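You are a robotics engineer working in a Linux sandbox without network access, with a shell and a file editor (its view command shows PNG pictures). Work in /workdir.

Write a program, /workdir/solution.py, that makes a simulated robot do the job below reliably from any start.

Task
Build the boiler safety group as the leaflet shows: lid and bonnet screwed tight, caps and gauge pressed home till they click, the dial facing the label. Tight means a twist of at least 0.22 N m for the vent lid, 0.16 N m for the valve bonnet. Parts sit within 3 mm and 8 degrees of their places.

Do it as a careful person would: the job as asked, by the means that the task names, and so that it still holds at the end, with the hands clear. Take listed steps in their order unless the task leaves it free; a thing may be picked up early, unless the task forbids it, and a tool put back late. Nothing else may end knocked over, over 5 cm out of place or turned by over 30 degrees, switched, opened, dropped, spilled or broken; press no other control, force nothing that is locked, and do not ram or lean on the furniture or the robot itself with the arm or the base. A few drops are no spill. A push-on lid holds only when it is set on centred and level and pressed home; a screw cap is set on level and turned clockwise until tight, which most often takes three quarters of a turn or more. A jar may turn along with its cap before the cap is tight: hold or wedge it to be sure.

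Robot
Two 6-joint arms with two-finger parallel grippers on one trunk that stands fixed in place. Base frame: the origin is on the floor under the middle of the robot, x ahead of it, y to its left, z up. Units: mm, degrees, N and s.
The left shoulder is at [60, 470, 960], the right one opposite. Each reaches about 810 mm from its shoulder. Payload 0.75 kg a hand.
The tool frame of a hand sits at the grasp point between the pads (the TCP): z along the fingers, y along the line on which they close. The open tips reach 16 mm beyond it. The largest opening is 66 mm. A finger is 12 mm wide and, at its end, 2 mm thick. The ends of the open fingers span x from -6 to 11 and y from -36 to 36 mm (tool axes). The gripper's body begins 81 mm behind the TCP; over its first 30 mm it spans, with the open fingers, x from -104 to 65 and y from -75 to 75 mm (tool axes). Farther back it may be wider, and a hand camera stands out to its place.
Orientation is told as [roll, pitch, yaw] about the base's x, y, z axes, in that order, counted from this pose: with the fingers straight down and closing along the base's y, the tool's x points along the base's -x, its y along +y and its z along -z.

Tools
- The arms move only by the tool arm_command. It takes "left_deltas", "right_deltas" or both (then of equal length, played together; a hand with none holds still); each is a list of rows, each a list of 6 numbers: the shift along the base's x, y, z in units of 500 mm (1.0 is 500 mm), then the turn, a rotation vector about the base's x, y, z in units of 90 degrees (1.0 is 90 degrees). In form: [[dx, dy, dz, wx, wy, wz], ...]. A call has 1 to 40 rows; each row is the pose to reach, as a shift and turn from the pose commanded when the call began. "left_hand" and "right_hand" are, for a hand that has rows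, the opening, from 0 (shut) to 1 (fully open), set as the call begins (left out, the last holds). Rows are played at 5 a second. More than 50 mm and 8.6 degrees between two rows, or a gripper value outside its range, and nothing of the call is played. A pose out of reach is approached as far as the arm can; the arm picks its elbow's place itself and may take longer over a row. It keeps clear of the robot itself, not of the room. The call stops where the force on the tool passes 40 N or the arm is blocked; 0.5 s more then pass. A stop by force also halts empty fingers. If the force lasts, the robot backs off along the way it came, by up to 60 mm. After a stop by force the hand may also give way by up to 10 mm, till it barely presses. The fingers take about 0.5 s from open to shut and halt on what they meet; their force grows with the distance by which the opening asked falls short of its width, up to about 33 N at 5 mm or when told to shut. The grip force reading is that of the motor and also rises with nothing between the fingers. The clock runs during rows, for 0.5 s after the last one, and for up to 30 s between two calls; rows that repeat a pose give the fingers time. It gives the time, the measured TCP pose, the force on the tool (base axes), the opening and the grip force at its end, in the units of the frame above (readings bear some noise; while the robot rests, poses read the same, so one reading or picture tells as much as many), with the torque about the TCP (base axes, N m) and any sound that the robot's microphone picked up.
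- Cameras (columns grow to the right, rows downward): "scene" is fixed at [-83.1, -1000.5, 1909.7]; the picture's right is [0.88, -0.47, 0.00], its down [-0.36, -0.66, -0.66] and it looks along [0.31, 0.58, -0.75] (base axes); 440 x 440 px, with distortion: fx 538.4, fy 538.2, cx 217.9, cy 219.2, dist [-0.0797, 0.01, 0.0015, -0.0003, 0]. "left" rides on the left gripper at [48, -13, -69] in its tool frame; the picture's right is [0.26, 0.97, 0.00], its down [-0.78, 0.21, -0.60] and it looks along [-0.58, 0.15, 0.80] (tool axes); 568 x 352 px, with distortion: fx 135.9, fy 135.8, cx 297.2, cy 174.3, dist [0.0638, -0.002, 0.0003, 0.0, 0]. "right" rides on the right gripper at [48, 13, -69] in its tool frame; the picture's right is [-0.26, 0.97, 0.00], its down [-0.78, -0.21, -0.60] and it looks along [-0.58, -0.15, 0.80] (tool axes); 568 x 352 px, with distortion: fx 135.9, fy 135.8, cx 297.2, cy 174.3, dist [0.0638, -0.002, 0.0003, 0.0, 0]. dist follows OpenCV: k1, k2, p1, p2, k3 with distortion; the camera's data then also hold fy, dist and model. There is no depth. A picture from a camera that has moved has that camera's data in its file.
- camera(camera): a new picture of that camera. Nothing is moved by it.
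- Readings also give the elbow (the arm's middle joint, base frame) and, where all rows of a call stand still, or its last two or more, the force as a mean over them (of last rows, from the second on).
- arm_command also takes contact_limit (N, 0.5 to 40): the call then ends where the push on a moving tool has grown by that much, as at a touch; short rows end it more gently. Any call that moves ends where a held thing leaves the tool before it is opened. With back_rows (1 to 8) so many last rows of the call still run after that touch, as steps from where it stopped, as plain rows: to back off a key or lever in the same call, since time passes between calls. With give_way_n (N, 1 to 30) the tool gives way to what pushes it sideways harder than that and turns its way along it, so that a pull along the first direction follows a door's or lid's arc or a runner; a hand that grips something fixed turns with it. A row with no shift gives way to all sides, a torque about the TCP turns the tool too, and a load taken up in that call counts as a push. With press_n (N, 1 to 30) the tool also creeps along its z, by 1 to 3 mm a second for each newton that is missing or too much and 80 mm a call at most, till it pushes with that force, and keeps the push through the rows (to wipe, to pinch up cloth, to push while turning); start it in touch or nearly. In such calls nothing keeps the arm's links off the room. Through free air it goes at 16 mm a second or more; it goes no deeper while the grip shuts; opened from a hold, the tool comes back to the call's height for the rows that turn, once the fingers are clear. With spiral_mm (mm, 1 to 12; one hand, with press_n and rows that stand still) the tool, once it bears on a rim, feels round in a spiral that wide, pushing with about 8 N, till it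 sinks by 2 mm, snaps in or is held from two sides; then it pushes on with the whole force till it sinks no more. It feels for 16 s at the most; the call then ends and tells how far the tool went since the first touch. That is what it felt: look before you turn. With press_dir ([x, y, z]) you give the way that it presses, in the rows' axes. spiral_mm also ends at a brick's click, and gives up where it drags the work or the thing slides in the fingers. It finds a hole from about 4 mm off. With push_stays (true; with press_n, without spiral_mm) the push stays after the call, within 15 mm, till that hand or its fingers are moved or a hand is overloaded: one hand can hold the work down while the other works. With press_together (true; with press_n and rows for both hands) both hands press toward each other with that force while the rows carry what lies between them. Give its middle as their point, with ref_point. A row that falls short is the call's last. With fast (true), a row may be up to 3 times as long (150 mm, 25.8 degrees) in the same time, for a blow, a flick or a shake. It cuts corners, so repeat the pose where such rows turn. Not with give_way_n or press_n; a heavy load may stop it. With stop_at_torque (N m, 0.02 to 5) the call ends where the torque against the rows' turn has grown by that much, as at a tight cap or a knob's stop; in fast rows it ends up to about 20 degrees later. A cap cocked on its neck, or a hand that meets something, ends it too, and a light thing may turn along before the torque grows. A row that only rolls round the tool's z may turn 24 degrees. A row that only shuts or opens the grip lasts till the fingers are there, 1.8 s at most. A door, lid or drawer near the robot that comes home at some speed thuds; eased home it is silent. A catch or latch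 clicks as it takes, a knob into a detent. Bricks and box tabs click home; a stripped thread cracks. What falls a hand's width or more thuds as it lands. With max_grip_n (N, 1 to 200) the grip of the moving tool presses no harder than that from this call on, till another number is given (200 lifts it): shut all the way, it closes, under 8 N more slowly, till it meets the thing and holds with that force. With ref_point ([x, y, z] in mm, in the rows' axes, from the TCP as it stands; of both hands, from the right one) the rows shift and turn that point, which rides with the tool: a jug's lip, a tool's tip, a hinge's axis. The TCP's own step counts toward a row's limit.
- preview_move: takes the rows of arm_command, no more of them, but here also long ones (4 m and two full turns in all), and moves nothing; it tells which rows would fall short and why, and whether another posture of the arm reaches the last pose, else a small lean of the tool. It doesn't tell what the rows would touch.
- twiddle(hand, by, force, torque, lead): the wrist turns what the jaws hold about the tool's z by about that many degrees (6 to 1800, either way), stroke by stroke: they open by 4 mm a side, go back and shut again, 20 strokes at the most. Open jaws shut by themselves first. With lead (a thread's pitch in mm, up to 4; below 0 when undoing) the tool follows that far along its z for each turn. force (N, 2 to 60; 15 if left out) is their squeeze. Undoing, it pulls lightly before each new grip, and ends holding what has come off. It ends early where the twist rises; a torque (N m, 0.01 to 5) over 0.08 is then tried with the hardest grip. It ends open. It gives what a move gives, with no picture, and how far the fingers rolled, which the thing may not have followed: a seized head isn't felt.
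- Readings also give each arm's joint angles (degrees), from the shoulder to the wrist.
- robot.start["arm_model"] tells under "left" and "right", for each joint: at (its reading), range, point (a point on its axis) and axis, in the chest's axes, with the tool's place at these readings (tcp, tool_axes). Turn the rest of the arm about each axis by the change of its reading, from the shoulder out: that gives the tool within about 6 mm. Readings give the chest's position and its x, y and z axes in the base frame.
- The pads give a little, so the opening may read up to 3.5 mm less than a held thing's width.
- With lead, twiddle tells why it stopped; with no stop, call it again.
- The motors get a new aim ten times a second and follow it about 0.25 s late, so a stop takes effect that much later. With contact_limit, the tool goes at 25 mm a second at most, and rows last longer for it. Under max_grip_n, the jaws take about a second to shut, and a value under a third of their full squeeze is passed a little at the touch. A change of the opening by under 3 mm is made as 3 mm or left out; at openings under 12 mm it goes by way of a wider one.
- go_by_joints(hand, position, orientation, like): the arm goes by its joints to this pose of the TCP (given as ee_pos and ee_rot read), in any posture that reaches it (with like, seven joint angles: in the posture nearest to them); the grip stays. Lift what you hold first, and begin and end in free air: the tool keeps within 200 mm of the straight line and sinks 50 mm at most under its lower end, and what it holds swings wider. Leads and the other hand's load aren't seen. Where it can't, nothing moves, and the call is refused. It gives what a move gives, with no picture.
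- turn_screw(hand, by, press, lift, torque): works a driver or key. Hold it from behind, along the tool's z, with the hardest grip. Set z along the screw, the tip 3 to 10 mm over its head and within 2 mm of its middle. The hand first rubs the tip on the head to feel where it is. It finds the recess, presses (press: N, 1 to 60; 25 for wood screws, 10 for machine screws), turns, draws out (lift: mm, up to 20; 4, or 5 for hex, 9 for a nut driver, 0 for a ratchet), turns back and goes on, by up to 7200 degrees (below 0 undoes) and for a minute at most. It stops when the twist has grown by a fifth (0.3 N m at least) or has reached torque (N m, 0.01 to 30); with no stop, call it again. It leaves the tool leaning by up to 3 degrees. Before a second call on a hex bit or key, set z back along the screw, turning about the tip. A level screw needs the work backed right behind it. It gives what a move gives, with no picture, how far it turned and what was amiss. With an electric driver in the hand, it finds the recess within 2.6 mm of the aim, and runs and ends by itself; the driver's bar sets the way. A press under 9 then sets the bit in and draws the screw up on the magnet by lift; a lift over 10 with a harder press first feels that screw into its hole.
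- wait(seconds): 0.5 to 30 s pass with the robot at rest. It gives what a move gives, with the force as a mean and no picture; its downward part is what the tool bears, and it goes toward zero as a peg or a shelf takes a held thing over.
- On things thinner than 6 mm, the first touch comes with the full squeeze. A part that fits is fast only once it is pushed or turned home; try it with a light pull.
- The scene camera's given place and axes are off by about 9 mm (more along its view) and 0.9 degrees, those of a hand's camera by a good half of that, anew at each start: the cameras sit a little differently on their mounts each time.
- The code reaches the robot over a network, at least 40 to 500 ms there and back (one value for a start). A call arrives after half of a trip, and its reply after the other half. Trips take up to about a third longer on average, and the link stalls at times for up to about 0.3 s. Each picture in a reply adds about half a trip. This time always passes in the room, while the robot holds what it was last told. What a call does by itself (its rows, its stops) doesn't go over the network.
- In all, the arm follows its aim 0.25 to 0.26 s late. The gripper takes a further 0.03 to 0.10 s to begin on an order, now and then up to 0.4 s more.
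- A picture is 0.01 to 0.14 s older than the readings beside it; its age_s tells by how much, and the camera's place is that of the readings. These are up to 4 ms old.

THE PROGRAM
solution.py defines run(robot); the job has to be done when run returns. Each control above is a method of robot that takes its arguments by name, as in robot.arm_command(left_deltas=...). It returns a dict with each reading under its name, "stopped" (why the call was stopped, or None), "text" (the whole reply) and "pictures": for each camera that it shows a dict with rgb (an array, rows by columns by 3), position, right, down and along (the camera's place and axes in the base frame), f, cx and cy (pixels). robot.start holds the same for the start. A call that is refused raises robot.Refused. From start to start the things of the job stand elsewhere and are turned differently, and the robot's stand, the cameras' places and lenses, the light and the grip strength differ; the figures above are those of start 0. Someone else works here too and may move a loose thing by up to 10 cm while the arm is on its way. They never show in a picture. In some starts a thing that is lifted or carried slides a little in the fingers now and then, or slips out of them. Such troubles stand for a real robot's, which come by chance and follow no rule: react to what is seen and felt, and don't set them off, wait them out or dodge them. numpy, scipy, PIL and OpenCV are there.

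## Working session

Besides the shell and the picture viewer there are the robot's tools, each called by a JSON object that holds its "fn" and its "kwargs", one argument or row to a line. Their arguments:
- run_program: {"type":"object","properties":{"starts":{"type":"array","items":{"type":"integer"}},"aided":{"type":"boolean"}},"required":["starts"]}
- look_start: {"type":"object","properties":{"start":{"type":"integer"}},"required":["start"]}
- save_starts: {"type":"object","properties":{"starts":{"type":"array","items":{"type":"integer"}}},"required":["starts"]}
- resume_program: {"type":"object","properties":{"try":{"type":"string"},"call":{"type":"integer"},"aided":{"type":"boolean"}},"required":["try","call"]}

Start 0 reads:
clock: 0.0
left_ee_pos: [325.0, 138.7, 1043.5]
left_ee_rot: [0.7, 0.5, -0.2]
left_force: [1.1, 0.5, 0.1]
left_wrist_torque: [0.01, 0.0, 0.01]
left_gripper_width: 66.0
left_finger_force: 0.0
left_joint angles: [51.4, 13.3, 0.0, 75.7, 0.0, 91.8, 51.1]
left_elbow: [138.9, 371.0, 1238.1]
right_ee_pos: [301.6, -741.6, 1059.9]
right_ee_rot: [1.1, 1.2, -0.1]
right_force: [0.6, 0.0, -0.1]
right_wrist_torque: [0.0, 0.01, -0.01]
right_gripper_width: 66.0
right_finger_force: 0.0
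right_joint angles: [-48.2, 1.8, 0.0, 88.0, -0.2, 91.9, -48.1]
right_elbow: [106.0, -520.9, 1258.1]
chest position: [0.1, -0.1, 960.1]
chest axes: [[1.0, 0.0, 0.0], [0.0, 1.0, 0.0], [0.0, 0.0, 1.0]]
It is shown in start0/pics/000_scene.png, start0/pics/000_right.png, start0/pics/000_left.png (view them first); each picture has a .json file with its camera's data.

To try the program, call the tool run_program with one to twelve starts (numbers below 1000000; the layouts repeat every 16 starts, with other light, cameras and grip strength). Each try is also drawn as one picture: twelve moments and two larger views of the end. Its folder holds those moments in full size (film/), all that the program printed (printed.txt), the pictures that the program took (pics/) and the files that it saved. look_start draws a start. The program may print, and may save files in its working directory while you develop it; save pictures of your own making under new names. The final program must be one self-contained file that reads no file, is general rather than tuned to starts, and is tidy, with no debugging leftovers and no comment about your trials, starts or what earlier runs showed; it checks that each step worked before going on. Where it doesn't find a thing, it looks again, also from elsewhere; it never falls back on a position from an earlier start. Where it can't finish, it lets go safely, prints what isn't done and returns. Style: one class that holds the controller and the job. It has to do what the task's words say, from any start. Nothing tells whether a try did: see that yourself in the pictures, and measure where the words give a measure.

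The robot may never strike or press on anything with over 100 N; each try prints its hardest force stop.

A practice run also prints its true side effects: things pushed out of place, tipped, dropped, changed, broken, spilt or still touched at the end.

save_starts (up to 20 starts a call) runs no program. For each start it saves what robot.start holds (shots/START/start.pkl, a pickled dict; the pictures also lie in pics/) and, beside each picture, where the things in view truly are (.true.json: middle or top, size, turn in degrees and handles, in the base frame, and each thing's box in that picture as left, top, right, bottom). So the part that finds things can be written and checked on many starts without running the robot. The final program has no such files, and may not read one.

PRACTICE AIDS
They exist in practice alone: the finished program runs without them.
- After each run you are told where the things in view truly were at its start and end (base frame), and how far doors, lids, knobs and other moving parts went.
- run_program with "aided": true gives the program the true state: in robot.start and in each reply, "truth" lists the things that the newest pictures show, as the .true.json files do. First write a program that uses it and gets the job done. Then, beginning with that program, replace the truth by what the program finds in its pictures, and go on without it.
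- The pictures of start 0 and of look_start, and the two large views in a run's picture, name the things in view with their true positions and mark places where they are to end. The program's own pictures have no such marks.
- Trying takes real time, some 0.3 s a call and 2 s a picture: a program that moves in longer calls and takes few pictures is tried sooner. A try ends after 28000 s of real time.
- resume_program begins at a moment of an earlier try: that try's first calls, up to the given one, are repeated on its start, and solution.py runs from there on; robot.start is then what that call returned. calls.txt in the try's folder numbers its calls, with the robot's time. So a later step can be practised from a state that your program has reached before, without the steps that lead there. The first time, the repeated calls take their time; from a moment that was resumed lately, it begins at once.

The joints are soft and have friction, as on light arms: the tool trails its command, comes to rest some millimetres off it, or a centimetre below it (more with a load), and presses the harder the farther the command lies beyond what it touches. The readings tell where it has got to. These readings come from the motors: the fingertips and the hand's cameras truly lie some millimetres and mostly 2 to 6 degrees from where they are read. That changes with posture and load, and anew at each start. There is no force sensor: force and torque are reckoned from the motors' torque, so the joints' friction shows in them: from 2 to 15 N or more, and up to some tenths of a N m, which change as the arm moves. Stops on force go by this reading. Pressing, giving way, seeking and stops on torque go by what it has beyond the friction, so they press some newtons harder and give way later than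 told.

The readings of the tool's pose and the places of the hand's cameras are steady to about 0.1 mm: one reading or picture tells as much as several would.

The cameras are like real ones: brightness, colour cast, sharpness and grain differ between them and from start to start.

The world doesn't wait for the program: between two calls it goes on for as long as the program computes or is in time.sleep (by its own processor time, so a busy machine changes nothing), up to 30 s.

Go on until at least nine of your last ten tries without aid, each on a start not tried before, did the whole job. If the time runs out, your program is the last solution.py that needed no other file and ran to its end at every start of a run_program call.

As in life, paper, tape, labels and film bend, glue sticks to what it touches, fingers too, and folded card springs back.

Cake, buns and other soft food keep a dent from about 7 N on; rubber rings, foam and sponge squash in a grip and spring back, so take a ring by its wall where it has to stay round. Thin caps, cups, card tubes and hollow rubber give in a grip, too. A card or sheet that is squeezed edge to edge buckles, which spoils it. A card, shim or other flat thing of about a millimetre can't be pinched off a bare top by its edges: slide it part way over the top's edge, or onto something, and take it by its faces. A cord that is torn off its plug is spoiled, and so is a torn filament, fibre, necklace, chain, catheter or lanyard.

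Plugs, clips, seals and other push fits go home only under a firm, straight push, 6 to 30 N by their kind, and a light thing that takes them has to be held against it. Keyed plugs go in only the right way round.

```bash
cd /workdir; ls -laR . | head -60; cat start0/pics/*.json; nproc; free -g; python3 -c "import cv2, numpy, scipy, sys; print(cv2.__version__, numpy.__version__, scipy.__version__, sys.version)"
```

```text
.:
total 16
drwxr-xr-x  4 agent agent 4096 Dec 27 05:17 .
drwxr-xr-x 22 root  root  4096 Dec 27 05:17 ..
drwxr-xr-x  2 agent agent 4096 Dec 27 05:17 pics
drwxr-xr-x  3 agent agent 4096 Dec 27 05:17 start0

./pics:
total 8
drwxr-xr-x 2 agent agent 4096 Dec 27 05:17 .
drwxr-xr-x 4 agent agent 4096 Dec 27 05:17 ..

./start0:
total 12
drwxr-xr-x 3 agent agent 4096 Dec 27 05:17 .
drwxr-xr-x 4 agent agent 4096 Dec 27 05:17 ..
drwxr-xr-x 2 agent agent 4096 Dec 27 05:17 pics

./start0/pics:
total 964
drwxr-xr-x 2 agent agent   4096 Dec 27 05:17 .
drwxr-xr-x 3 agent agent   4096 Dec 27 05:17 ..
-rw-r--r-- 1 agent agent    270 Jan  1  1970 000_left.json
-rw-r--r-- 1 agent agent 320221 Jan  1  1970 000_left.png
-rw-r--r-- 1 agent agent    270 Jan  1  1970 000_right.json
-rw-r--r-- 1 agent agent 311546 Jan  1  1970 000_right.png
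-rw-r--r-- 1 agent agent    275 Jan  1  1970 000_scene.json
-rw-r--r-- 1 agent agent 324707 Jan  1  1970 000_scene.png
{"position": [277.1, 124.7, 1113.1], "right": [-0.2535, 0.9673, 0.0136], "down": [0.7814, 0.1965, 0.5922], "along": [0.5702, 0.1607, -0.8056], "f": 135.9, "cx": 297.2, "cy": 174.3, "fy": 135.8, "dist": [0.0638, -0.002, 0.0003, 0.0, 0], "model": "radial", "age_s": 0.034}{"position": [254.8, -729.5, 1130.1], "right": [0.2581, 0.9661, 0.0128], "down": [0.7875, -0.218, 0.5765], "along": [0.5597, -0.1386, -0.817], "f": 135.9, "cx": 297.2, "cy": 174.3, "fy": 135.8, "dist": [0.0638, -0.002, 0.0003, 0.0, 0], "model": "radial", "age_s": 0.053}{"position": [-83.1, -1000.5, 1909.7], "right": [0.8803, -0.4744, 0.0], "down": [-0.3581, -0.6645, -0.6559], "along": [0.3111, 0.5774, -0.7548], "f": 538.4, "cx": 217.9, "cy": 219.2, "fy": 538.2, "dist": [-0.0797, 0.01, 0.0015, -0.0003, 0], "model": "radial", "age_s": 0.084}2
               total        used        free      shared  buff/cache   available
Mem:               3           0           3           0           0           3
Swap:              0           0           0
4.12.0 2.3.5 1.16.1 3.13.15 (main, Aug  5 2026, 12:25:43) [GCC 15.3.0]
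```

View /workdir/start0/pics/000_scene.png

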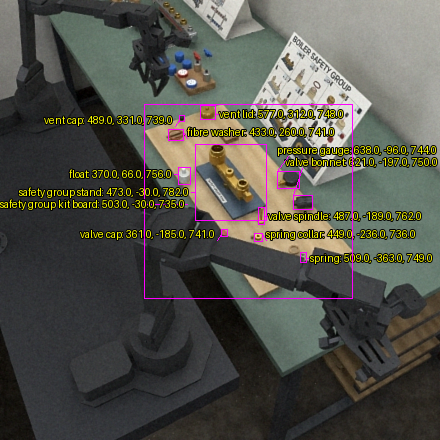

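View /workdir/start0/pics/000_right.png

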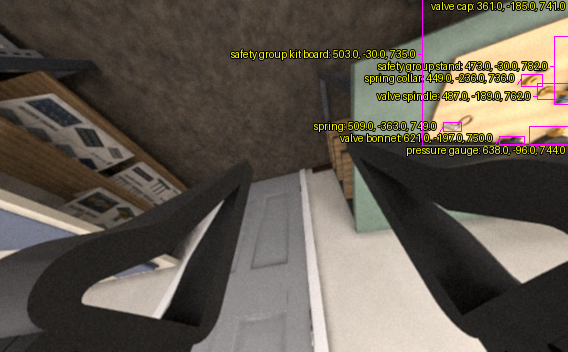

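View /workdir/start0/pics/000_left.png

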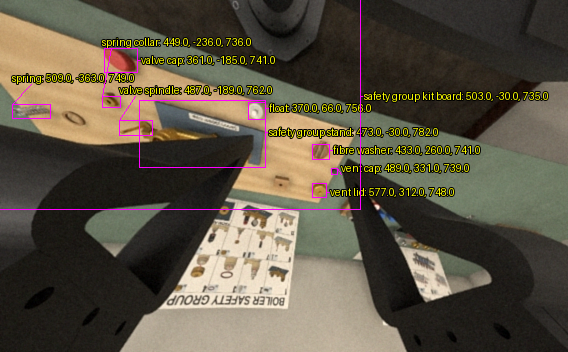

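{"fn": "save_starts", "kwargs": {
  "starts": [0,1,2,3,4,5,6,7,8,9,10,11,12,13,14,15]
}}

```text
shots/0: start.pkl, pics/000_scene.true.json, pics/000_right.true.json, pics/000_left.true.json
shots/1: start.pkl, pics/000_scene.true.json, pics/000_right.true.json, pics/000_left.true.json
shots/2: start.pkl, pics/000_scene.true.json, pics/000_right.true.json, pics/000_left.true.json
shots/3: start.pkl, pics/000_scene.true.json, pics/000_right.true.json, pics/000_left.true.json
shots/4: start.pkl, pics/000_scene.true.json, pics/000_right.true.json, pics/000_left.true.json
shots/5: start.pkl, pics/000_scene.true.json, pics/000_right.true.json, pics/000_left.true.json
shots/6: start.pkl, pics/000_scene.true.json, pics/000_right.true.json, pics/000_left.true.json
shots/7: start.pkl, pics/000_scene.true.json, pics/000_right.true.json, pics/000_left.true.json
shots/8: start.pkl, pics/000_scene.true.json, pics/000_right.true.json, pics/000_left.true.json
shots/9: start.pkl, pics/000_scene.true.json, pics/000_right.true.json, pics/000_left.true.json
shots/10: start.pkl, pics/000_scene.true.json, pics/000_right.true.json, pics/000_left.true.json
shots/11: start.pkl, pics/000_scene.true.json, pics/000_right.true.json, pics/000_left.true.json
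shots/12: start.pkl, pics/000_scene.true.json, pics/000_right.true.json, pics/000_left.true.json
shots/13: start.pkl, pics/000_scene.true.json, pics/000_right.true.json, pics/000_left.true.json
shots/14: start.pkl, pics/000_scene.true.json, pics/000_right.true.json, pics/000_left.true.json
shots/15: start.pkl, pics/000_scene.true.json, pics/000_right.true.json, pics/000_left.true.json
```

{"fn": "look_start", "kwargs": {
  "start": 1
}}

```text
clock: 0.0
left_ee_pos: [269.4, 104.4, 1079.9]
left_ee_rot: [0.8, 0.5, -0.2]
left_force: [-0.8, -0.3, -0.7]
left_wrist_torque: [0.0, 0.04, 0.02]
left_gripper_width: 66.0
left_finger_force: 0.1
left_joint angles: [60.2, 13.4, 0.0, 68.6, 0.1, 98.9, 59.9]
left_elbow: [123.0, 358.8, 1238.1]
right_ee_pos: [365.6, -200.3, 1001.6]
right_ee_rot: [-0.6, 0.6, 0.2]
right_force: [0.4, 0.3, 1.2]
right_wrist_torque: [-0.01, -0.01, 0.02]
right_gripper_width: 66.0
right_finger_force: 0.1
right_joint angles: [41.4, 10.6, 0.0, 87.5, 0.0, 82.8, 41.2]
right_elbow: [145.0, -395.2, 1244.0]
chest position: [-0.1, -0.1, 959.9]
chest axes: [[1.0, 0.0, 0.0], [0.0, 1.0, 0.0], [0.0, 0.0, 1.0]]
pictures: runs/002_start1/pics/000_scene.png, runs/002_start1/pics/000_right.png, runs/002_start1/pics/000_left.png
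```

```bash
cd /workdir; cat shots/0/pics/000_scene.true.json; echo; python3 -c "
import pickle
d=pickle.load(open('shots/0/start.pkl','rb'))
for k,v in d.items():
    if k=='pictures':
        for c,p in v.items(): print(c,{a:(b if a!='rgb' else b.shape) for a,b in p.items()})
    else: print(k,':',v)
"; ls -R runs | head -30
```

```text
{"time_s": 0.0, "things": [{"name": "float", "centre": [370.0, 66.0, 756.0], "size": [33.0, 33.0, 48.0], "yaw": -63.0, "tilt": 0, "foot_top_z": [732.0, 780.0], "box": [178, 167, 190, 184]}, {"name": "fibre washer", "centre": [433.0, 260.0, 741.0], "size": [50.0, 50.0, 3.0], "yaw": -90.0, "tilt": 0, "foot_top_z": [740.0, 743.0], "box": [168, 129, 183, 140]}, {"name": "valve spindle", "centre": [487.0, -189.0, 762.0], "size": [20.0, 20.0, 60.0], "yaw": 68.0, "tilt": 0, "foot_top_z": [732.0, 792.0], "box": [258, 207, 264, 224]}, {"name": "spring", "centre": [509.0, -363.0, 749.0], "size": [15.0, 15.0, 34.0], "yaw": -57.0, "tilt": 0, "foot_top_z": [732.0, 766.0], "box": [300, 252, 306, 262]}, {"name": "spring collar", "centre": [449.0, -236.0, 736.0], "size": [19.0, 19.0, 9.0], "yaw": -134.0, "tilt": 0, "foot_top_z": [732.0, 741.0], "box": [254, 233, 262, 241]}, {"name": "vent lid", "centre": [577.0, 312.0, 748.0], "size": [50.0, 50.0, 32.0], "yaw": -179.0, "tilt": 0, "foot_top_z": [732.0, 764.0], "box": [200, 105, 215, 119]}, {"name": "vent cap", "centre": [489.0, 331.0, 739.0], "size": [16.0, 16.0, 15.0], "yaw": 165.0, "tilt": 0, "foot_top_z": [732.0, 747.0], "box": [179, 115, 184, 121]}, {"name": "valve bonnet", "centre": [621.0, -197.0, 750.0], "size": [38.0, 38.0, 52.0], "yaw": 157.0, "tilt": 93, "foot_top_z": [730.0, 771.0], "box": [293, 195, 312, 209]}, {"name": "valve cap", "centre": [361.0, -185.0, 741.0], "size": [30.0, 30.0, 18.0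], "yaw": -112.0, "tilt": 0, "foot_top_z": [732.0, 750.0], "box": [221, 229, 227, 236]}, {"name": "pressure gauge", "centre": [638.0, -96.0, 744.0], "size": [50.0, 24.0, 73.0], "yaw": 93.0, "tilt": 90, "foot_top_z": [732.0, 755.0], "box": [277, 171, 299, 188]}, {"name": "safety group stand", "centre": [473.0, -30.0, 782.0], "size": [240.0, 110.0, 101.0], "yaw": -90.0, "tilt": 0, "foot_top_z": [732.0, 833.0], "box": [195, 144, 266, 220]}, {"name": "safety group kit board", "centre": [503.0, -30.0, 735.0], "size": [740.0, 300.0, 30.0], "yaw": -90.0, "tilt": 0, "foot_top_z": [720.0, 750.0], "box": [144, 104, 352, 298]}]}
stopped : None
text : clock: 0.0
left_ee_pos: [325.0, 138.7, 1043.5]
left_ee_rot: [0.7, 0.5, -0.2]
left_force: [1.1, 0.5, 0.1]
left_wrist_torque: [0.01, 0.0, 0.01]
left_gripper_width: 66.0
left_finger_force: 0.0
left_joint angles: [51.4, 13.3, 0.0, 75.7, 0.0, 91.8, 51.1]
left_elbow: [138.9, 371.0, 1238.1]
right_ee_pos: [301.6, -741.6, 1059.9]
right_ee_rot: [1.1, 1.2, -0.1]
right_force: [0.6, 0.0, -0.1]
right_wrist_torque: [0.0, 0.01, -0.01]
right_gripper_width: 66.0
right_finger_force: 0.0
right_joint angles: [-48.2, 1.8, 0.0, 88.0, -0.2, 91.9, -48.1]
right_elbow: [106.0, -520.9, 1258.1]
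chest position: [0.1, -0.1, 960.1]
chest axes: [[1.0, 0.0, 0.0], [0.0, 1.0, 0.0], [0.0, 0.0, 1.0]]
clock : 0.0
left_ee_pos : [325.0, 138.7, 1043.5]
left_ee_rot : [0.7, 0.5, -0.2]
left_force : [1.1, 0.5, 0.1]
left_wrist_torque : [0.01, 0.0, 0.01]
left_gripper_width : 66.0
left_finger_force : 0.0
left_joint angles : [51.4, 13.3, 0.0, 75.7, 0.0, 91.8, 51.1]
left_elbow : [138.9, 371.0, 1238.1]
right_ee_pos : [301.6, -741.6, 1059.9]
right_ee_rot : [1.1, 1.2, -0.1]
right_force : [0.6, 0.0, -0.1]
right_wrist_torque : [0.0, 0.01, -0.01]
right_gripper_width : 66.0
right_finger_force : 0.0
right_joint angles : [-48.2, 1.8, 0.0, 88.0, -0.2, 91.9, -48.1]
right_elbow : [106.0, -520.9, 1258.1]
chest position : [0.1, -0.1, 960.1]
chest axes : [[1.0, 0.0, 0.0], [0.0, 1.0, 0.0], [0.0, 0.0, 1.0]]
scene {'position': array([  -83.1, -1000.5,  1909.7]), 'right': array([ 0.8803, -0.4744,  0.    ]), 'down': array([-0.3581, -0.6645, -0.6559]), 'along': array([ 0.3111,  0.5774, -0.7548]), 'f': 538.4, 'cx': 217.9, 'cy': 219.2, 'fy': 538.2, 'dist': array([-0.0797,  0.01  ,  0.0015, -0.0003,  0.    ]), 'model': 'radial', 'age_s': 0.084, 'rgb': (440, 440, 3)}
right {'position': array([ 254.8, -729.5, 1130.1]), 'right': array([0.2581, 0.9661, 0.0128]), 'down': array([ 0.7875, -0.218 ,  0.5765]), 'along': array([ 0.5597, -0.1386, -0.817 ]), 'f': 135.9, 'cx': 297.2, 'cy': 174.3, 'fy': 135.8, 'dist': array([ 0.0638, -0.002 ,  0.0003,  0.    ,  0.    ]), 'model': 'radial', 'age_s': 0.053, 'rgb': (352, 568, 3)}
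left {'position': array([ 277.1,  124.7, 1113.1]), 'right': array([-0.2535,  0.9673,  0.0136]), 'down': array([0.7814, 0.1965, 0.5922]), 'along': array([ 0.5702,  0.1607, -0.8056]), 'f': 135.9, 'cx': 297.2, 'cy': 174.3, 'fy': 135.8, 'dist': array([ 0.0638, -0.002 ,  0.0003,  0.    ,  0.    ]), 'model': 'radial', 'age_s': 0.034, 'rgb': (352, 568, 3)}
arm_model : {'left': {'at': [51.37, 13.35, 0.0, 75.71, -0.03, 91.8, 51.13], 'range': [[-175.0, 175.0], [-104.0, 70.0], [0.0, 0.0], [2.0, 178.0], [-175.0, 175.0], [-105.0, 126.0], [-175.0, 175.0]], 'point': [[60.0, 470.0, -48.1], [60.0, 470.0, 0.0], [60.0, 470.0, 0.0], [139.4, 370.6, 278.2], [264.2, 214.4, 281.4], [326.7, 136.3, 283.1], [325.7, 137.6, 178.3]], 'axis': [[0.0, 0.0, -1.0], [0.7812, 0.6243, 0.0], [0.0, 0.0, 0.0], [0.7812, 0.6243, 0.0], [-0.6242, 0.7811, -0.0164], [0.7812, 0.6243, 0.0005], [0.009, -0.0121, 0.9999]], 'slides': [False, False, False, False, False, False, False], 'tcp': [324.9, 138.7, 83.4], 'tool_axes': [[-1.0, 0.0034, 0.0083], [0.0035, 0.9999, 0.0121], [-0.0082, 0.0121, -0.9999]]}, 'right': {'at': [-48.23, 1.79, 0.0, 87.95, -0.17, 91.87, -48.13], 'range': [[-175.0, 175.0], [-104.0, 70.0], [0.0, 0.0], [2.0, 178.0], [-175.0, 175.0], [-105.0, 126.0], [-175.0, 175.0]], 'point': [[60.0, -470.0, -48.0], [60.0, -470.0, 0.0], [60.0, -470.0, 0.0], [105.9, -521.4, 298.0], [239.1, -670.5, 298.9], [305.7, -745.1, 299.3], [303.5, -743.1, 194.6]], 'axis': [[0.0, 0.0, 1.0], [0.7458, 0.6661, 0.0], [0.0, 0.0, 0.0], [0.7458, 0.6661, 0.0], [0.6661, -0.7458, 0.0045], [0.7458, 0.6661, -0.0029], [-0.021, 0.0191, -0.9996]], 'slides': [False, False, False, False, False, False, False], 'tcp': [301.6, -741.3, 99.7], 'tool_axes': [[-0.9998, 0.0025, 0.0202], [0.0029, 0.9998, 0.019], [-0.0202, 0.0191, -0.9996]]}}
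runs:
002_start1

runs/002_start1:
pics

runs/002_start1/pics:
000_left.json
000_left.png
000_right.json
000_right.png
000_scene.json
000_scene.png
```

View /workdir/runs/002_start1/pics/000_scene.png

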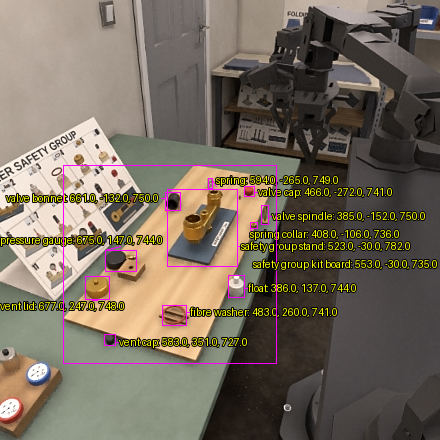

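View /workdir/runs/002_start1/pics/000_right.png

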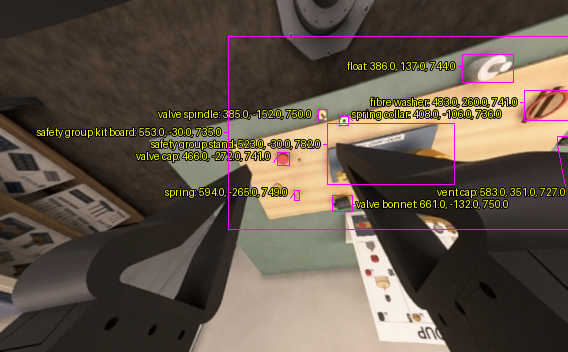

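```bash
cd /workdir; mkdir -p v; cat > tools_montage.py <<'E'
import sys, cv2, numpy as np
def montage(files, cols, out, scale=1):
    ims=[cv2.imread(f) if isinstance(f,str) else f for f in files]
    ims=[cv2.resize(i,None,fx=scale,fy=scale,interpolation=cv2.INTER_CUBIC) for i in ims]
    h=max(i.shape[0] for i in ims); w=max(i.shape[1] for i in ims)
    rows=(len(ims)+cols-1)//cols
    M=np.zeros((rows*h,cols*w,3),np.uint8)
    for k,i in enumerate(ims):
        M[k//cols*h:k//cols*h+i.shape[0],k%cols*w:k%cols*w+i.shape[1]]=i
    cv2.imwrite(out,M)
if __name__=='__main__':
    montage(sys.argv[4:],int(sys.argv[2]),sys.argv[1],float(sys.argv[3]))
E
python3 tools_montage.py v/scenes.png 4 1 $(for i in $(seq 0 15); do echo shots/$i/pics/000_scene.png; done)
python3 - <<'E'
import json,pickle
for s in range(16):
    d={}
    for c in ['scene','left','right']:
        for t in json.load(open(f'/workdir/shots/{s}/pics/000_{c}.true.json'))['things']: d[t['name']]=t
    st=pickle.load(open(f'/workdir/shots/{s}/start.pkl','rb'))
    print('---',s,st['pictures']['scene']['position'],st['pictures']['scene']['f'],st['pictures']['left']['f'],st['left_ee_pos'],st['right_ee_pos'],st['chest position'])
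    for n,t in d.items(): print('  ',n,t['centre'],t['size'] if s==0 or 1 else '',t['yaw'],t['tilt'],t['foot_top_z'])
E
```

```text
--- 0 [  -83.1 -1000.5  1909.7] 538.4 135.9 [325.0, 138.7, 1043.5] [301.6, -741.6, 1059.9] [0.1, -0.1, 960.1]
   float [370.0, 66.0, 756.0] [33.0, 33.0, 48.0] -63.0 0 [732.0, 780.0]
   fibre washer [433.0, 260.0, 741.0] [50.0, 50.0, 3.0] -90.0 0 [740.0, 743.0]
   valve spindle [487.0, -189.0, 762.0] [20.0, 20.0, 60.0] 68.0 0 [732.0, 792.0]
   spring [509.0, -363.0, 749.0] [15.0, 15.0, 34.0] -57.0 0 [732.0, 766.0]
   spring collar [449.0, -236.0, 736.0] [19.0, 19.0, 9.0] -134.0 0 [732.0, 741.0]
   vent lid [577.0, 312.0, 748.0] [50.0, 50.0, 32.0] -179.0 0 [732.0, 764.0]
   vent cap [489.0, 331.0, 739.0] [16.0, 16.0, 15.0] 165.0 0 [732.0, 747.0]
   valve bonnet [621.0, -197.0, 750.0] [38.0, 38.0, 52.0] 157.0 93 [730.0, 771.0]
   valve cap [361.0, -185.0, 741.0] [30.0, 30.0, 18.0] -112.0 0 [732.0, 750.0]
   pressure gauge [638.0, -96.0, 744.0] [50.0, 24.0, 73.0] 93.0 90 [732.0, 755.0]
   safety group stand [473.0, -30.0, 782.0] [240.0, 110.0, 101.0] -90.0 0 [732.0, 833.0]
   safety group kit board [503.0, -30.0, 735.0] [740.0, 300.0, 30.0] -90.0 0 [720.0, 750.0]
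--- 1 [ 237.3  727.6 1346.8] 374.3 135.9 [269.4, 104.4, 1079.9] [365.6, -200.3, 1001.6] [-0.1, -0.1, 959.9]
   float [386.0, 137.0, 744.0] [33.0, 33.0, 48.0] 156.0 0 [720.0, 768.0]
   fibre washer [483.0, 260.0, 741.0] [50.0, 50.0, 3.0] -90.0 0 [740.0, 743.0]
   valve spindle [385.0, -152.0, 750.0] [20.0, 20.0, 60.0] 61.0 0 [720.0, 780.0]
   spring [594.0, -265.0, 749.0] [15.0, 15.0, 34.0] -88.0 0 [732.0, 766.0]
   spring collar [408.0, -106.0, 736.0] [19.0, 19.0, 9.0] -147.0 0 [732.0, 741.0]
   vent lid [677.0, 247.0, 748.0] [50.0, 50.0, 32.0] 136.0 0 [732.0, 764.0]
   vent cap [583.0, 351.0, 727.0] [16.0, 16.0, 15.0] 59.0 0 [720.0, 735.0]
   valve bonnet [661.0, -132.0, 750.0] [38.0, 38.0, 52.0] -75.0 93 [730.0, 771.0]
   valve cap [466.0, -272.0, 741.0] [30.0, 30.0, 18.0] 38.0 0 [732.0, 750.0]
   pressure gauge [675.0, 147.0, 744.0] [50.0, 24.0, 73.0] 121.0 90 [732.0, 755.0]
   safety group stand [523.0, -30.0, 782.0] [240.0, 110.0, 101.0] -90.0 0 [732.0, 833.0]
   safety group kit board [553.0, -30.0, 735.0] [740.0, 300.0, 30.0] -90.0 0 [720.0, 750.0]
--- 2 [ 192.5 -341.2 1660.8] 464.7 135.9 [305.7, 178.3, 1079.3] [267.4, -107.0, 1074.3] [0.0, 0.0, 959.9]
   float [505.0, 334.0, 756.0] [33.0, 33.0, 48.0] 1.0 0 [732.0, 780.0]
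   fibre washer [433.0, 410.0, 741.0] [50.0, 50.0, 3.0] -90.0 0 [740.0, 743.0]
   valve spindle [427.0, -198.0, 762.0] [20.0, 20.0, 60.0] 26.0 0 [732.0, 792.0]
   spring [443.0, -142.0, 749.0] [15.0, 15.0, 34.0] -80.0 0 [732.0, 766.0]
   spring collar [377.0, -203.0, 736.0] [19.0, 19.0, 9.0] 88.0 0 [732.0, 741.0]
   vent lid [579.0, 375.0, 748.0] [50.0, 50.0, 32.0] 12.0 0 [732.0, 764.0]
   vent cap [550.0, 254.0, 739.0] [16.0, 16.0, 15.0] 164.0 0 [732.0, 747.0]
   valve bonnet [590.0, -43.0, 750.0] [38.0, 38.0, 52.0] -126.0 93 [730.0, 771.0]
   valve cap [354.0, -142.0, 741.0] [30.0, 30.0, 18.0] 59.0 0 [732.0, 750.0]
   pressure gauge [621.0, 451.0, 744.0] [50.0, 24.0, 73.0] -178.0 90 [732.0, 755.0]
   safety group stand [473.0, 120.0, 782.0] [240.0, 110.0, 101.0] -90.0 0 [732.0, 833.0]
   safety group kit board [503.0, 120.0, 735.0] [740.0, 300.0, 30.0] -90.0 0 [720.0, 750.0]
--- 3 [ 155.5  796.6 1446.4] 538.4 135.9 [353.6, 222.2, 998.2] [346.1, -67.7, 1027.1] [0.0, -0.0, 960.0]
   float [498.0, 466.0, 744.0] [33.0, 33.0, 48.0] -93.0 0 [720.0, 768.0]
   fibre washer [383.0, 360.0, 741.0] [50.0, 50.0, 3.0] -90.0 0 [740.0, 743.0]
   valve spindle [344.0, -176.0, 762.0] [20.0, 20.0, 60.0] -107.0 0 [732.0, 792.0]
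   spring [348.0, -13.0, 749.0] [15.0, 15.0, 34.0] -90.0 0 [732.0, 766.0]
   spring collar [313.0, -115.0, 736.0] [19.0, 19.0, 9.0] 55.0 0 [732.0, 741.0]
   vent lid [578.0, 158.0, 748.0] [50.0, 50.0, 32.0] 161.0 0 [732.0, 764.0]
   vent cap [494.0, 268.0, 739.0] [16.0, 16.0, 15.0] 46.0 0 [732.0, 747.0]
   valve bonnet [558.0, 54.0, 750.0] [38.0, 38.0, 52.0] 93.0 93 [730.0, 771.0]
   valve cap [444.0, -173.0, 741.0] [30.0, 30.0, 18.0] -72.0 0 [732.0, 750.0]
   pressure gauge [565.0, 411.0, 744.0] [50.0, 24.0, 73.0] 113.0 90 [732.0, 755.0]
   safety group stand [423.0, 70.0, 782.0] [240.0, 110.0, 101.0] -90.0 0 [732.0, 833.0]
   safety group kit board [453.0, 70.0, 735.0] [740.0, 300.0, 30.0] -90.0 0 [720.0, 750.0]
   leaflet [730.0, 132.0, 853.0] [420.0, 193.0, 265.0] -89.0 0 [720.0, 985.0]
--- 4 [ 184.5  736.6 1340.6] 401.3 135.9 [277.2, 80.3, 1059.1] [361.1, -208.8, 1005.9] [-0.1, -0.0, 959.8]
   float [354.0, 27.0, 756.0] [33.0, 33.0, 48.0] -65.0 0 [732.0, 780.0]
   fibre washer [433.0, 310.0, 741.0] [50.0, 50.0, 3.0] -90.0 0 [740.0, 743.0]
   valve spindle [506.0, -151.0, 762.0] [20.0, 20.0, 60.0] -158.0 0 [732.0, 792.0]
   spring [376.0, 122.0, 749.0] [15.0, 15.0, 34.0] -143.0 0 [732.0, 766.0]
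   spring collar [329.0, -109.0, 725.0] [19.0, 19.0, 9.0] -61.0 0 [720.0, 729.0]
   vent lid [569.0, 351.0, 748.0] [50.0, 50.0, 32.0] -124.0 0 [732.0, 764.0]
   vent cap [452.0, 380.0, 739.0] [16.0, 16.0, 15.0] 88.0 0 [732.0, 747.0]
   valve bonnet [636.0, -103.0, 750.0] [38.0, 38.0, 52.0] -169.0 93 [730.0, 771.0]
   valve cap [409.0, -327.0, 741.0] [30.0, 30.0, 18.0] 90.0 0 [732.0, 750.0]
   pressure gauge [577.0, 74.0, 744.0] [50.0, 24.0, 73.0] -114.0 90 [732.0, 755.0]
   safety group stand [473.0, 20.0, 782.0] [240.0, 110.0, 101.0] -90.0 0 [732.0, 833.0]
   safety group kit board [503.0, 20.0, 735.0] [740.0, 300.0, 30.0] -90.0 0 [720.0, 750.0]
--- 5 [ 180.8   84.6 1798.7] 418.5 135.9 [396.4, 128.4, 963.6] [368.7, -194.7, 1012.7] [0.2, -0.0, 959.9]
   float [509.0, 287.0, 756.0] [33.0, 33.0, 48.0] 73.0 0 [732.0, 780.0]
   fibre washer [433.0, 310.0, 741.0] [50.0, 50.0, 3.0] -90.0 0 [740.0, 743.0]
   valve spindle [546.0, -126.0, 762.0] [20.0, 20.0, 60.0] 28.0 0 [732.0, 792.0]
   spring [382.0, -127.0, 749.0] [15.0, 15.0, 34.0] 61.0 0 [732.0, 766.0]
   spring collar [388.0, -279.0, 736.0] [19.0, 19.0, 9.0] 167.0 0 [732.0, 741.0]
   vent lid [612.0, 161.0, 748.0] [50.0, 50.0, 32.0] -145.0 0 [732.0, 764.0]
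   vent cap [341.0, 9.0, 727.0] [16.0, 16.0, 15.0] 128.0 0 [720.0, 735.0]
   valve bonnet [561.0, -481.0, 738.0] [38.0, 38.0, 52.0] -117.0 93 [711.0, 765.0]
   valve cap [381.0, -211.0, 741.0] [30.0, 30.0, 18.0] 68.0 0 [732.0, 750.0]
   pressure gauge [632.0, 52.0, 744.0] [50.0, 24.0, 73.0] 83.0 90 [732.0, 755.0]
   safety group stand [473.0, 20.0, 782.0] [240.0, 110.0, 101.0] -90.0 0 [732.0, 833.0]
   safety group kit board [503.0, 20.0, 735.0] [740.0, 300.0, 30.0] -90.0 0 [720.0, 750.0]
   leaflet [806.0, 61.0, 853.0] [420.0, 193.0, 265.0] -98.0 0 [720.0, 985.0]
--- 6 [  10.  -680.3 1817. ] 538.4 135.9 [349.7, 40.9, 963.4] [380.8, -277.4, 1019.5] [-0.1, -0.1, 960.1]
   float [376.0, 27.0, 744.0] [33.0, 33.0, 48.0] -47.0 0 [720.0, 768.0]
   fibre washer [483.0, 210.0, 741.0] [50.0, 50.0, 3.0] -90.0 0 [740.0, 743.0]
   valve spindle [516.0, -351.0, 762.0] [20.0, 20.0, 60.0] 10.0 0 [732.0, 792.0]
   spring [423.0, -246.0, 749.0] [15.0, 15.0, 34.0] 51.0 0 [732.0, 766.0]
   spring collar [406.0, -150.0, 736.0] [19.0, 19.0, 9.0] -78.0 0 [732.0, 741.0]
   vent lid [635.0, 269.0, 748.0] [50.0, 50.0, 32.0] 62.0 0 [732.0, 764.0]
   vent cap [443.0, 117.0, 739.0] [16.0, 16.0, 15.0] -164.0 0 [732.0, 747.0]
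   valve bonnet [687.0, -105.0, 750.0] [38.0, 38.0, 52.0] -9.0 93 [730.0, 771.0]
   valve cap [460.0, -350.0, 741.0] [30.0, 30.0, 18.0] 89.0 0 [732.0, 750.0]
   pressure gauge [678.0, 190.0, 744.0] [50.0, 24.0, 73.0] -154.0 90 [732.0, 755.0]
   safety group stand [523.0, -80.0, 782.0] [240.0, 110.0, 101.0] -90.0 0 [732.0, 833.0]
   safety group kit board [553.0, -80.0, 735.0] [740.0, 300.0, 30.0] -90.0 0 [720.0, 750.0]
--- 7 [  20.7 -708.8 1785.9] 536.9 135.9 [334.2, 111.9, 1039.3] [407.9, -227.5, 999.6] [-0.0, 0.1, 959.9]
   float [602.0, 237.0, 756.0] [33.0, 33.0, 48.0] 55.0 0 [732.0, 780.0]
   fibre washer [483.0, 260.0, 741.0] [50.0, 50.0, 3.0] -90.0 0 [740.0, 743.0]
   valve spindle [556.0, -252.0, 762.0] [20.0, 20.0, 60.0] 146.0 0 [732.0, 792.0]
   spring [414.0, 87.0, 749.0] [15.0, 15.0, 34.0] 8.0 0 [732.0, 766.0]
   spring collar [465.0, -219.0, 736.0] [19.0, 19.0, 9.0] -156.0 0 [732.0, 741.0]
   vent lid [637.0, 58.0, 748.0] [50.0, 50.0, 32.0] 99.0 0 [732.0, 764.0]
   vent cap [567.0, 337.0, 739.0] [16.0, 16.0, 15.0] -160.0 0 [732.0, 747.0]
   valve bonnet [669.0, -168.0, 750.0] [38.0, 38.0, 52.0] -85.0 93 [730.0, 771.0]
   valve cap [420.0, -109.0, 741.0] [30.0, 30.0, 18.0] -37.0 0 [732.0, 750.0]
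   pressure gauge [631.0, -82.0, 744.0] [50.0, 24.0, 73.0] -95.0 90 [732.0, 755.0]
   safety group stand [523.0, -30.0, 782.0] [240.0, 110.0, 101.0] -90.0 0 [732.0, 833.0]
   safety group kit board [553.0, -30.0, 735.0] [740.0, 300.0, 30.0] -90.0 0 [720.0, 750.0]
--- 8 [ 164.3  823.3 1589.6] 497.8 135.9 [329.4, 257.6, 1077.0] [283.5, -51.6, 1047.9] [-0.1, -0.1, 960.1]
   float [470.0, 535.0, 737.0] [33.0, 33.0, 48.0] 2.0 90 [713.0, 760.0]
   fibre washer [433.0, 410.0, 741.0] [50.0, 50.0, 3.0] -90.0 0 [740.0, 743.0]
   valve spindle [342.0, -6.0, 750.0] [20.0, 20.0, 60.0] 66.0 0 [720.0, 780.0]
   spring [459.0, -100.0, 749.0] [15.0, 15.0, 34.0] 149.0 0 [732.0, 766.0]
   spring collar [525.0, -25.0, 736.0] [19.0, 19.0, 9.0] 82.0 0 [732.0, 741.0]
   vent lid [573.0, 451.0, 748.0] [50.0, 50.0, 32.0] -153.0 0 [732.0, 764.0]
   vent cap [366.0, 299.0, 739.0] [16.0, 16.0, 15.0] 10.0 0 [732.0, 747.0]
   valve bonnet [687.0, -211.0, 738.0] [38.0, 38.0, 52.0] 15.0 93 [713.0, 762.0]
   valve cap [378.0, -223.0, 741.0] [30.0, 30.0, 18.0] -14.0 0 [732.0, 750.0]
   pressure gauge [584.0, 285.0, 768.0] [50.0, 24.0, 73.0] 165.0 0 [732.0, 805.0]
   safety group stand [473.0, 120.0, 782.0] [240.0, 110.0, 101.0] -90.0 0 [732.0, 833.0]
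   safety group kit board [503.0, 120.0, 735.0] [740.0, 300.0, 30.0] -90.0 0 [720.0, 750.0]
--- 9 [  99.5  898.  1106. ] 429.9 135.9 [274.2, 90.8, 1058.6] [371.5, -189.4, 1001.0] [-0.1, -0.2, 960.1]
   float [483.0, 223.0, 756.0] [33.0, 33.0, 48.0] 17.0 0 [732.0, 780.0]
   fibre washer [383.0, 360.0, 741.0] [50.0, 50.0, 3.0] -90.0 0 [740.0, 743.0]
   valve spindle [420.0, -116.0, 762.0] [20.0, 20.0, 60.0] 45.0 0 [732.0, 792.0]
   spring [343.0, -254.0, 749.0] [15.0, 15.0, 34.0] 1.0 0 [732.0, 766.0]
   spring collar [360.0, -161.0, 736.0] [19.0, 19.0, 9.0] -87.0 0 [732.0, 741.0]
   vent lid [548.0, 431.0, 748.0] [50.0, 50.0, 32.0] 59.0 0 [732.0, 764.0]
   vent cap [333.0, 181.0, 739.0] [16.0, 16.0, 15.0] -108.0 0 [732.0, 747.0]
   valve bonnet [535.0, -125.0, 750.0] [38.0, 38.0, 52.0] -172.0 93 [725.0, 776.0]
   valve cap [430.0, -266.0, 741.0] [30.0, 30.0, 18.0] 38.0 0 [732.0, 750.0]
   pressure gauge [623.0, 309.0, 738.0] [50.0, 24.0, 73.0] -2.0 90 [719.0, 757.0]
   safety group stand [423.0, 70.0, 782.0] [240.0, 110.0, 101.0] -90.0 0 [732.0, 833.0]
   safety group kit board [453.0, 70.0, 735.0] [740.0, 300.0, 30.0] -90.0 0 [720.0, 750.0]
--- 10 [ 387.  -628.6 1443.1] 435.7 135.9 [440.8, 321.9, 1012.8] [349.4, -43.6, 994.3] [0.1, 0.0, 960.0]
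   float [548.0, 402.0, 756.0] [33.0, 33.0, 48.0] 89.0 0 [732.0, 780.0]
   fibre washer [483.0, 410.0, 741.0] [50.0, 50.0, 3.0] -90.0 0 [740.0, 743.0]
   valve spindle [437.0, 126.0, 762.0] [20.0, 20.0, 60.0] 69.0 0 [732.0, 792.0]
   spring [539.0, -139.0, 749.0] [15.0, 15.0, 34.0] 121.0 0 [732.0, 766.0]
   spring collar [543.0, -275.0, 725.0] [19.0, 19.0, 9.0] -88.0 0 [720.0, 729.0]
   vent lid [664.0, 245.0, 748.0] [50.0, 50.0, 32.0] -169.0 0 [732.0, 764.0]
   vent cap [404.0, 398.0, 739.0] [16.0, 16.0, 15.0] 65.0 0 [732.0, 747.0]
   valve bonnet [692.0, 102.0, 749.0] [38.0, 38.0, 52.0] 179.0 90 [730.0, 768.0]
   valve cap [527.0, -49.0, 741.0] [30.0, 30.0, 18.0] 99.0 0 [732.0, 750.0]
   pressure gauge [690.0, 180.0, 744.0] [50.0, 24.0, 73.0] 68.0 90 [732.0, 755.0]
   safety group stand [523.0, 120.0, 782.0] [240.0, 110.0, 101.0] -90.0 0 [732.0, 833.0]
   safety group kit board [553.0, 120.0, 735.0] [740.0, 300.0, 30.0] -90.0 0 [720.0, 750.0]
   blue thermometer [648.0, 624.0, 743.0] [40.0, 40.0, 34.0] -90.0 0 [726.0, 760.0]
--- 11 [ 320.6 -469.1 1608.3] 435.8 135.9 [369.7, 194.9, 1027.9] [325.0, -137.4, 1033.5] [0.1, 0.1, 959.8]
   float [473.0, 259.0, 756.0] [33.0, 33.0, 48.0] 105.0 0 [732.0, 780.0]
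   fibre washer [533.0, 310.0, 741.0] [50.0, 50.0, 3.0] -90.0 0 [740.0, 743.0]
   valve spindle [458.0, -281.0, 762.0] [20.0, 20.0, 60.0] 94.0 0 [732.0, 792.0]
   spring [644.0, -341.0, 749.0] [15.0, 15.0, 34.0] 52.0 0 [732.0, 766.0]
   spring collar [488.0, -79.0, 736.0] [19.0, 19.0, 9.0] 59.0 0 [732.0, 741.0]
   vent lid [691.0, 344.0, 748.0] [50.0, 50.0, 32.0] -55.0 0 [732.0, 764.0]
   vent cap [619.0, 303.0, 739.0] [16.0, 16.0, 15.0] 126.0 0 [732.0, 747.0]
   valve bonnet [705.0, -204.0, 750.0] [38.0, 38.0, 52.0] -11.0 93 [730.0, 771.0]
   valve cap [434.0, -153.0, 729.0] [30.0, 30.0, 18.0] -60.0 0 [720.0, 738.0]
   pressure gauge [719.0, 210.0, 768.0] [50.0, 24.0, 73.0] 59.0 0 [732.0, 805.0]
   safety group stand [573.0, 20.0, 782.0] [240.0, 110.0, 101.0] -90.0 0 [732.0, 833.0]
   safety group kit board [603.0, 20.0, 735.0] [740.0, 300.0, 30.0] -90.0 0 [720.0, 750.0]
--- 12 [ 347.6  551.4 1516.1] 395.8 135.9 [323.8, 141.1, 1058.1] [261.7, -121.9, 1082.6] [-0.2, 0.1, 960.0]
   float [423.0, 174.0, 744.0] [33.0, 33.0, 48.0] -105.0 0 [720.0, 768.0]
   fibre washer [533.0, 310.0, 741.0] [50.0, 50.0, 3.0] -90.0 0 [740.0, 743.0]
   valve spindle [465.0, -45.0, 762.0] [20.0, 20.0, 60.0] 125.0 0 [732.0, 792.0]
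   spring [596.0, -360.0, 737.0] [15.0, 15.0, 34.0] -121.0 0 [720.0, 754.0]
   spring collar [439.0, 38.0, 725.0] [19.0, 19.0, 9.0] 90.0 0 [720.0, 729.0]
   vent lid [672.0, 288.0, 748.0] [50.0, 50.0, 32.0] 96.0 0 [732.0, 764.0]
   vent cap [462.0, 262.0, 739.0] [16.0, 16.0, 15.0] 104.0 0 [732.0, 747.0]
   valve bonnet [734.0, -231.0, 750.0] [38.0, 38.0, 52.0] 48.0 93 [730.0, 771.0]
   valve cap [537.0, -302.0, 741.0] [30.0, 30.0, 18.0] 136.0 0 [732.0, 750.0]
   pressure gauge [687.0, 156.0, 744.0] [50.0, 24.0, 73.0] 26.0 90 [732.0, 755.0]
   safety group stand [573.0, 20.0, 782.0] [240.0, 110.0, 101.0] -90.0 0 [732.0, 833.0]
--- 13 [ 225.4 -584.  1417.3] 405.6 135.9 [378.0, 175.7, 988.3] [273.5, -90.9, 1057.7] [-0.1, -0.0, 960.0]
   float [361.0, 121.0, 736.0] [33.0, 33.0, 48.0] -89.0 90 [717.0, 756.0]
   fibre washer [483.0, 360.0, 741.0] [50.0, 50.0, 3.0] -90.0 0 [740.0, 743.0]
   valve spindle [428.0, -220.0, 762.0] [20.0, 20.0, 60.0] 153.0 0 [732.0, 792.0]
   spring [442.0, -289.0, 749.0] [15.0, 15.0, 34.0] -1.0 0 [732.0, 766.0]
   spring collar [410.0, 9.0, 736.0] [19.0, 19.0, 9.0] -140.0 0 [732.0, 741.0]
   vent lid [670.0, 114.0, 748.0] [50.0, 50.0, 32.0] -29.0 0 [732.0, 764.0]
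   vent cap [498.0, 225.0, 739.0] [16.0, 16.0, 15.0] 101.0 0 [732.0, 747.0]
   valve bonnet [671.0, -198.0, 750.0] [38.0, 38.0, 52.0] 110.0 93 [730.0, 771.0]
   valve cap [419.0, -121.0, 741.0] [30.0, 30.0, 18.0] -64.0 0 [732.0, 750.0]
   pressure gauge [610.0, 16.0, 747.0] [50.0, 24.0, 73.0] 93.0 95 [732.0, 761.0]
   safety group stand [523.0, 70.0, 782.0] [240.0, 110.0, 101.0] -90.0 0 [732.0, 833.0]
   safety group kit board [553.0, 70.0, 735.0] [740.0, 300.0, 30.0] -90.0 0 [720.0, 750.0]
--- 14 [ 124.2  764.  1462.3] 477.9 135.9 [360.6, 264.3, 1074.9] [350.5, -30.9, 963.4] [-0.1, 0.0, 959.9]
   float [513.0, 492.0, 736.0] [33.0, 33.0, 48.0] -3.0 90 [717.0, 756.0]
   fibre washer [433.0, 360.0, 741.0] [50.0, 50.0, 3.0] -90.0 0 [740.0, 743.0]
   valve spindle [358.0, 93.0, 762.0] [20.0, 20.0, 60.0] 119.0 0 [732.0, 792.0]
   spring [389.0, -109.0, 749.0] [15.0, 15.0, 34.0] -13.0 0 [732.0, 766.0]
   spring collar [431.0, -243.0, 736.0] [19.0, 19.0, 9.0] -112.0 0 [732.0, 741.0]
   vent lid [601.0, 401.0, 748.0] [50.0, 50.0, 32.0] -120.0 0 [732.0, 764.0]
   vent cap [379.0, 484.0, 728.0] [16.0, 16.0, 15.0] 171.0 90 [718.0, 737.0]
   valve bonnet [612.0, -11.0, 750.0] [38.0, 38.0, 52.0] 83.0 93 [730.0, 771.0]
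   valve cap [342.0, -225.0, 736.0] [30.0, 30.0, 18.0] 18.0 33 [718.0, 753.0]
   pressure gauge [573.0, 222.0, 744.0] [50.0, 24.0, 73.0] 85.0 90 [732.0, 755.0]
   safety group stand [473.0, 70.0, 782.0] [240.0, 110.0, 101.0] -90.0 0 [732.0, 833.0]
   safety group kit board [503.0, 70.0, 735.0] [740.0, 300.0, 30.0] -90.0 0 [720.0, 750.0]
--- 15 [ 330.7  764.4 1775.8] 536.2 135.9 [328.5, 130.0, 1043.4] [415.5, -235.5, 1017.9] [-0.2, -0.2, 959.9]
   float [416.0, 173.0, 756.0] [33.0, 33.0, 48.0] 89.0 0 [732.0, 780.0]
   fibre washer [483.0, 260.0, 741.0] [50.0, 50.0, 3.0] -90.0 0 [740.0, 743.0]
   valve spindle [346.0, -97.0, 722.0] [20.0, 20.0, 60.0] -37.0 106 [703.0, 742.0]
   spring [569.0, -381.0, 749.0] [15.0, 15.0, 34.0] -31.0 0 [732.0, 766.0]
   spring collar [522.0, -208.0, 736.0] [19.0, 19.0, 9.0] -59.0 0 [732.0, 741.0]
   vent lid [653.0, 231.0, 748.0] [50.0, 50.0, 32.0] -147.0 0 [732.0, 764.0]
   vent cap [535.0, 245.0, 739.0] [16.0, 16.0, 15.0] 140.0 0 [732.0, 747.0]
   valve bonnet [654.0, -190.0, 750.0] [38.0, 38.0, 52.0] 152.0 93 [730.0, 771.0]
   valve cap [531.0, -279.0, 741.0] [30.0, 30.0, 18.0] -14.0 0 [732.0, 750.0]
   pressure gauge [669.0, 132.0, 744.0] [50.0, 24.0, 73.0] -28.0 90 [732.0, 755.0]
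   safety group stand [523.0, -30.0, 782.0] [240.0, 110.0, 101.0] -90.0 0 [732.0, 833.0]
   safety group kit board [553.0, -30.0, 735.0] [740.0, 300.0, 30.0] -90.0 0 [720.0, 750.0]
```

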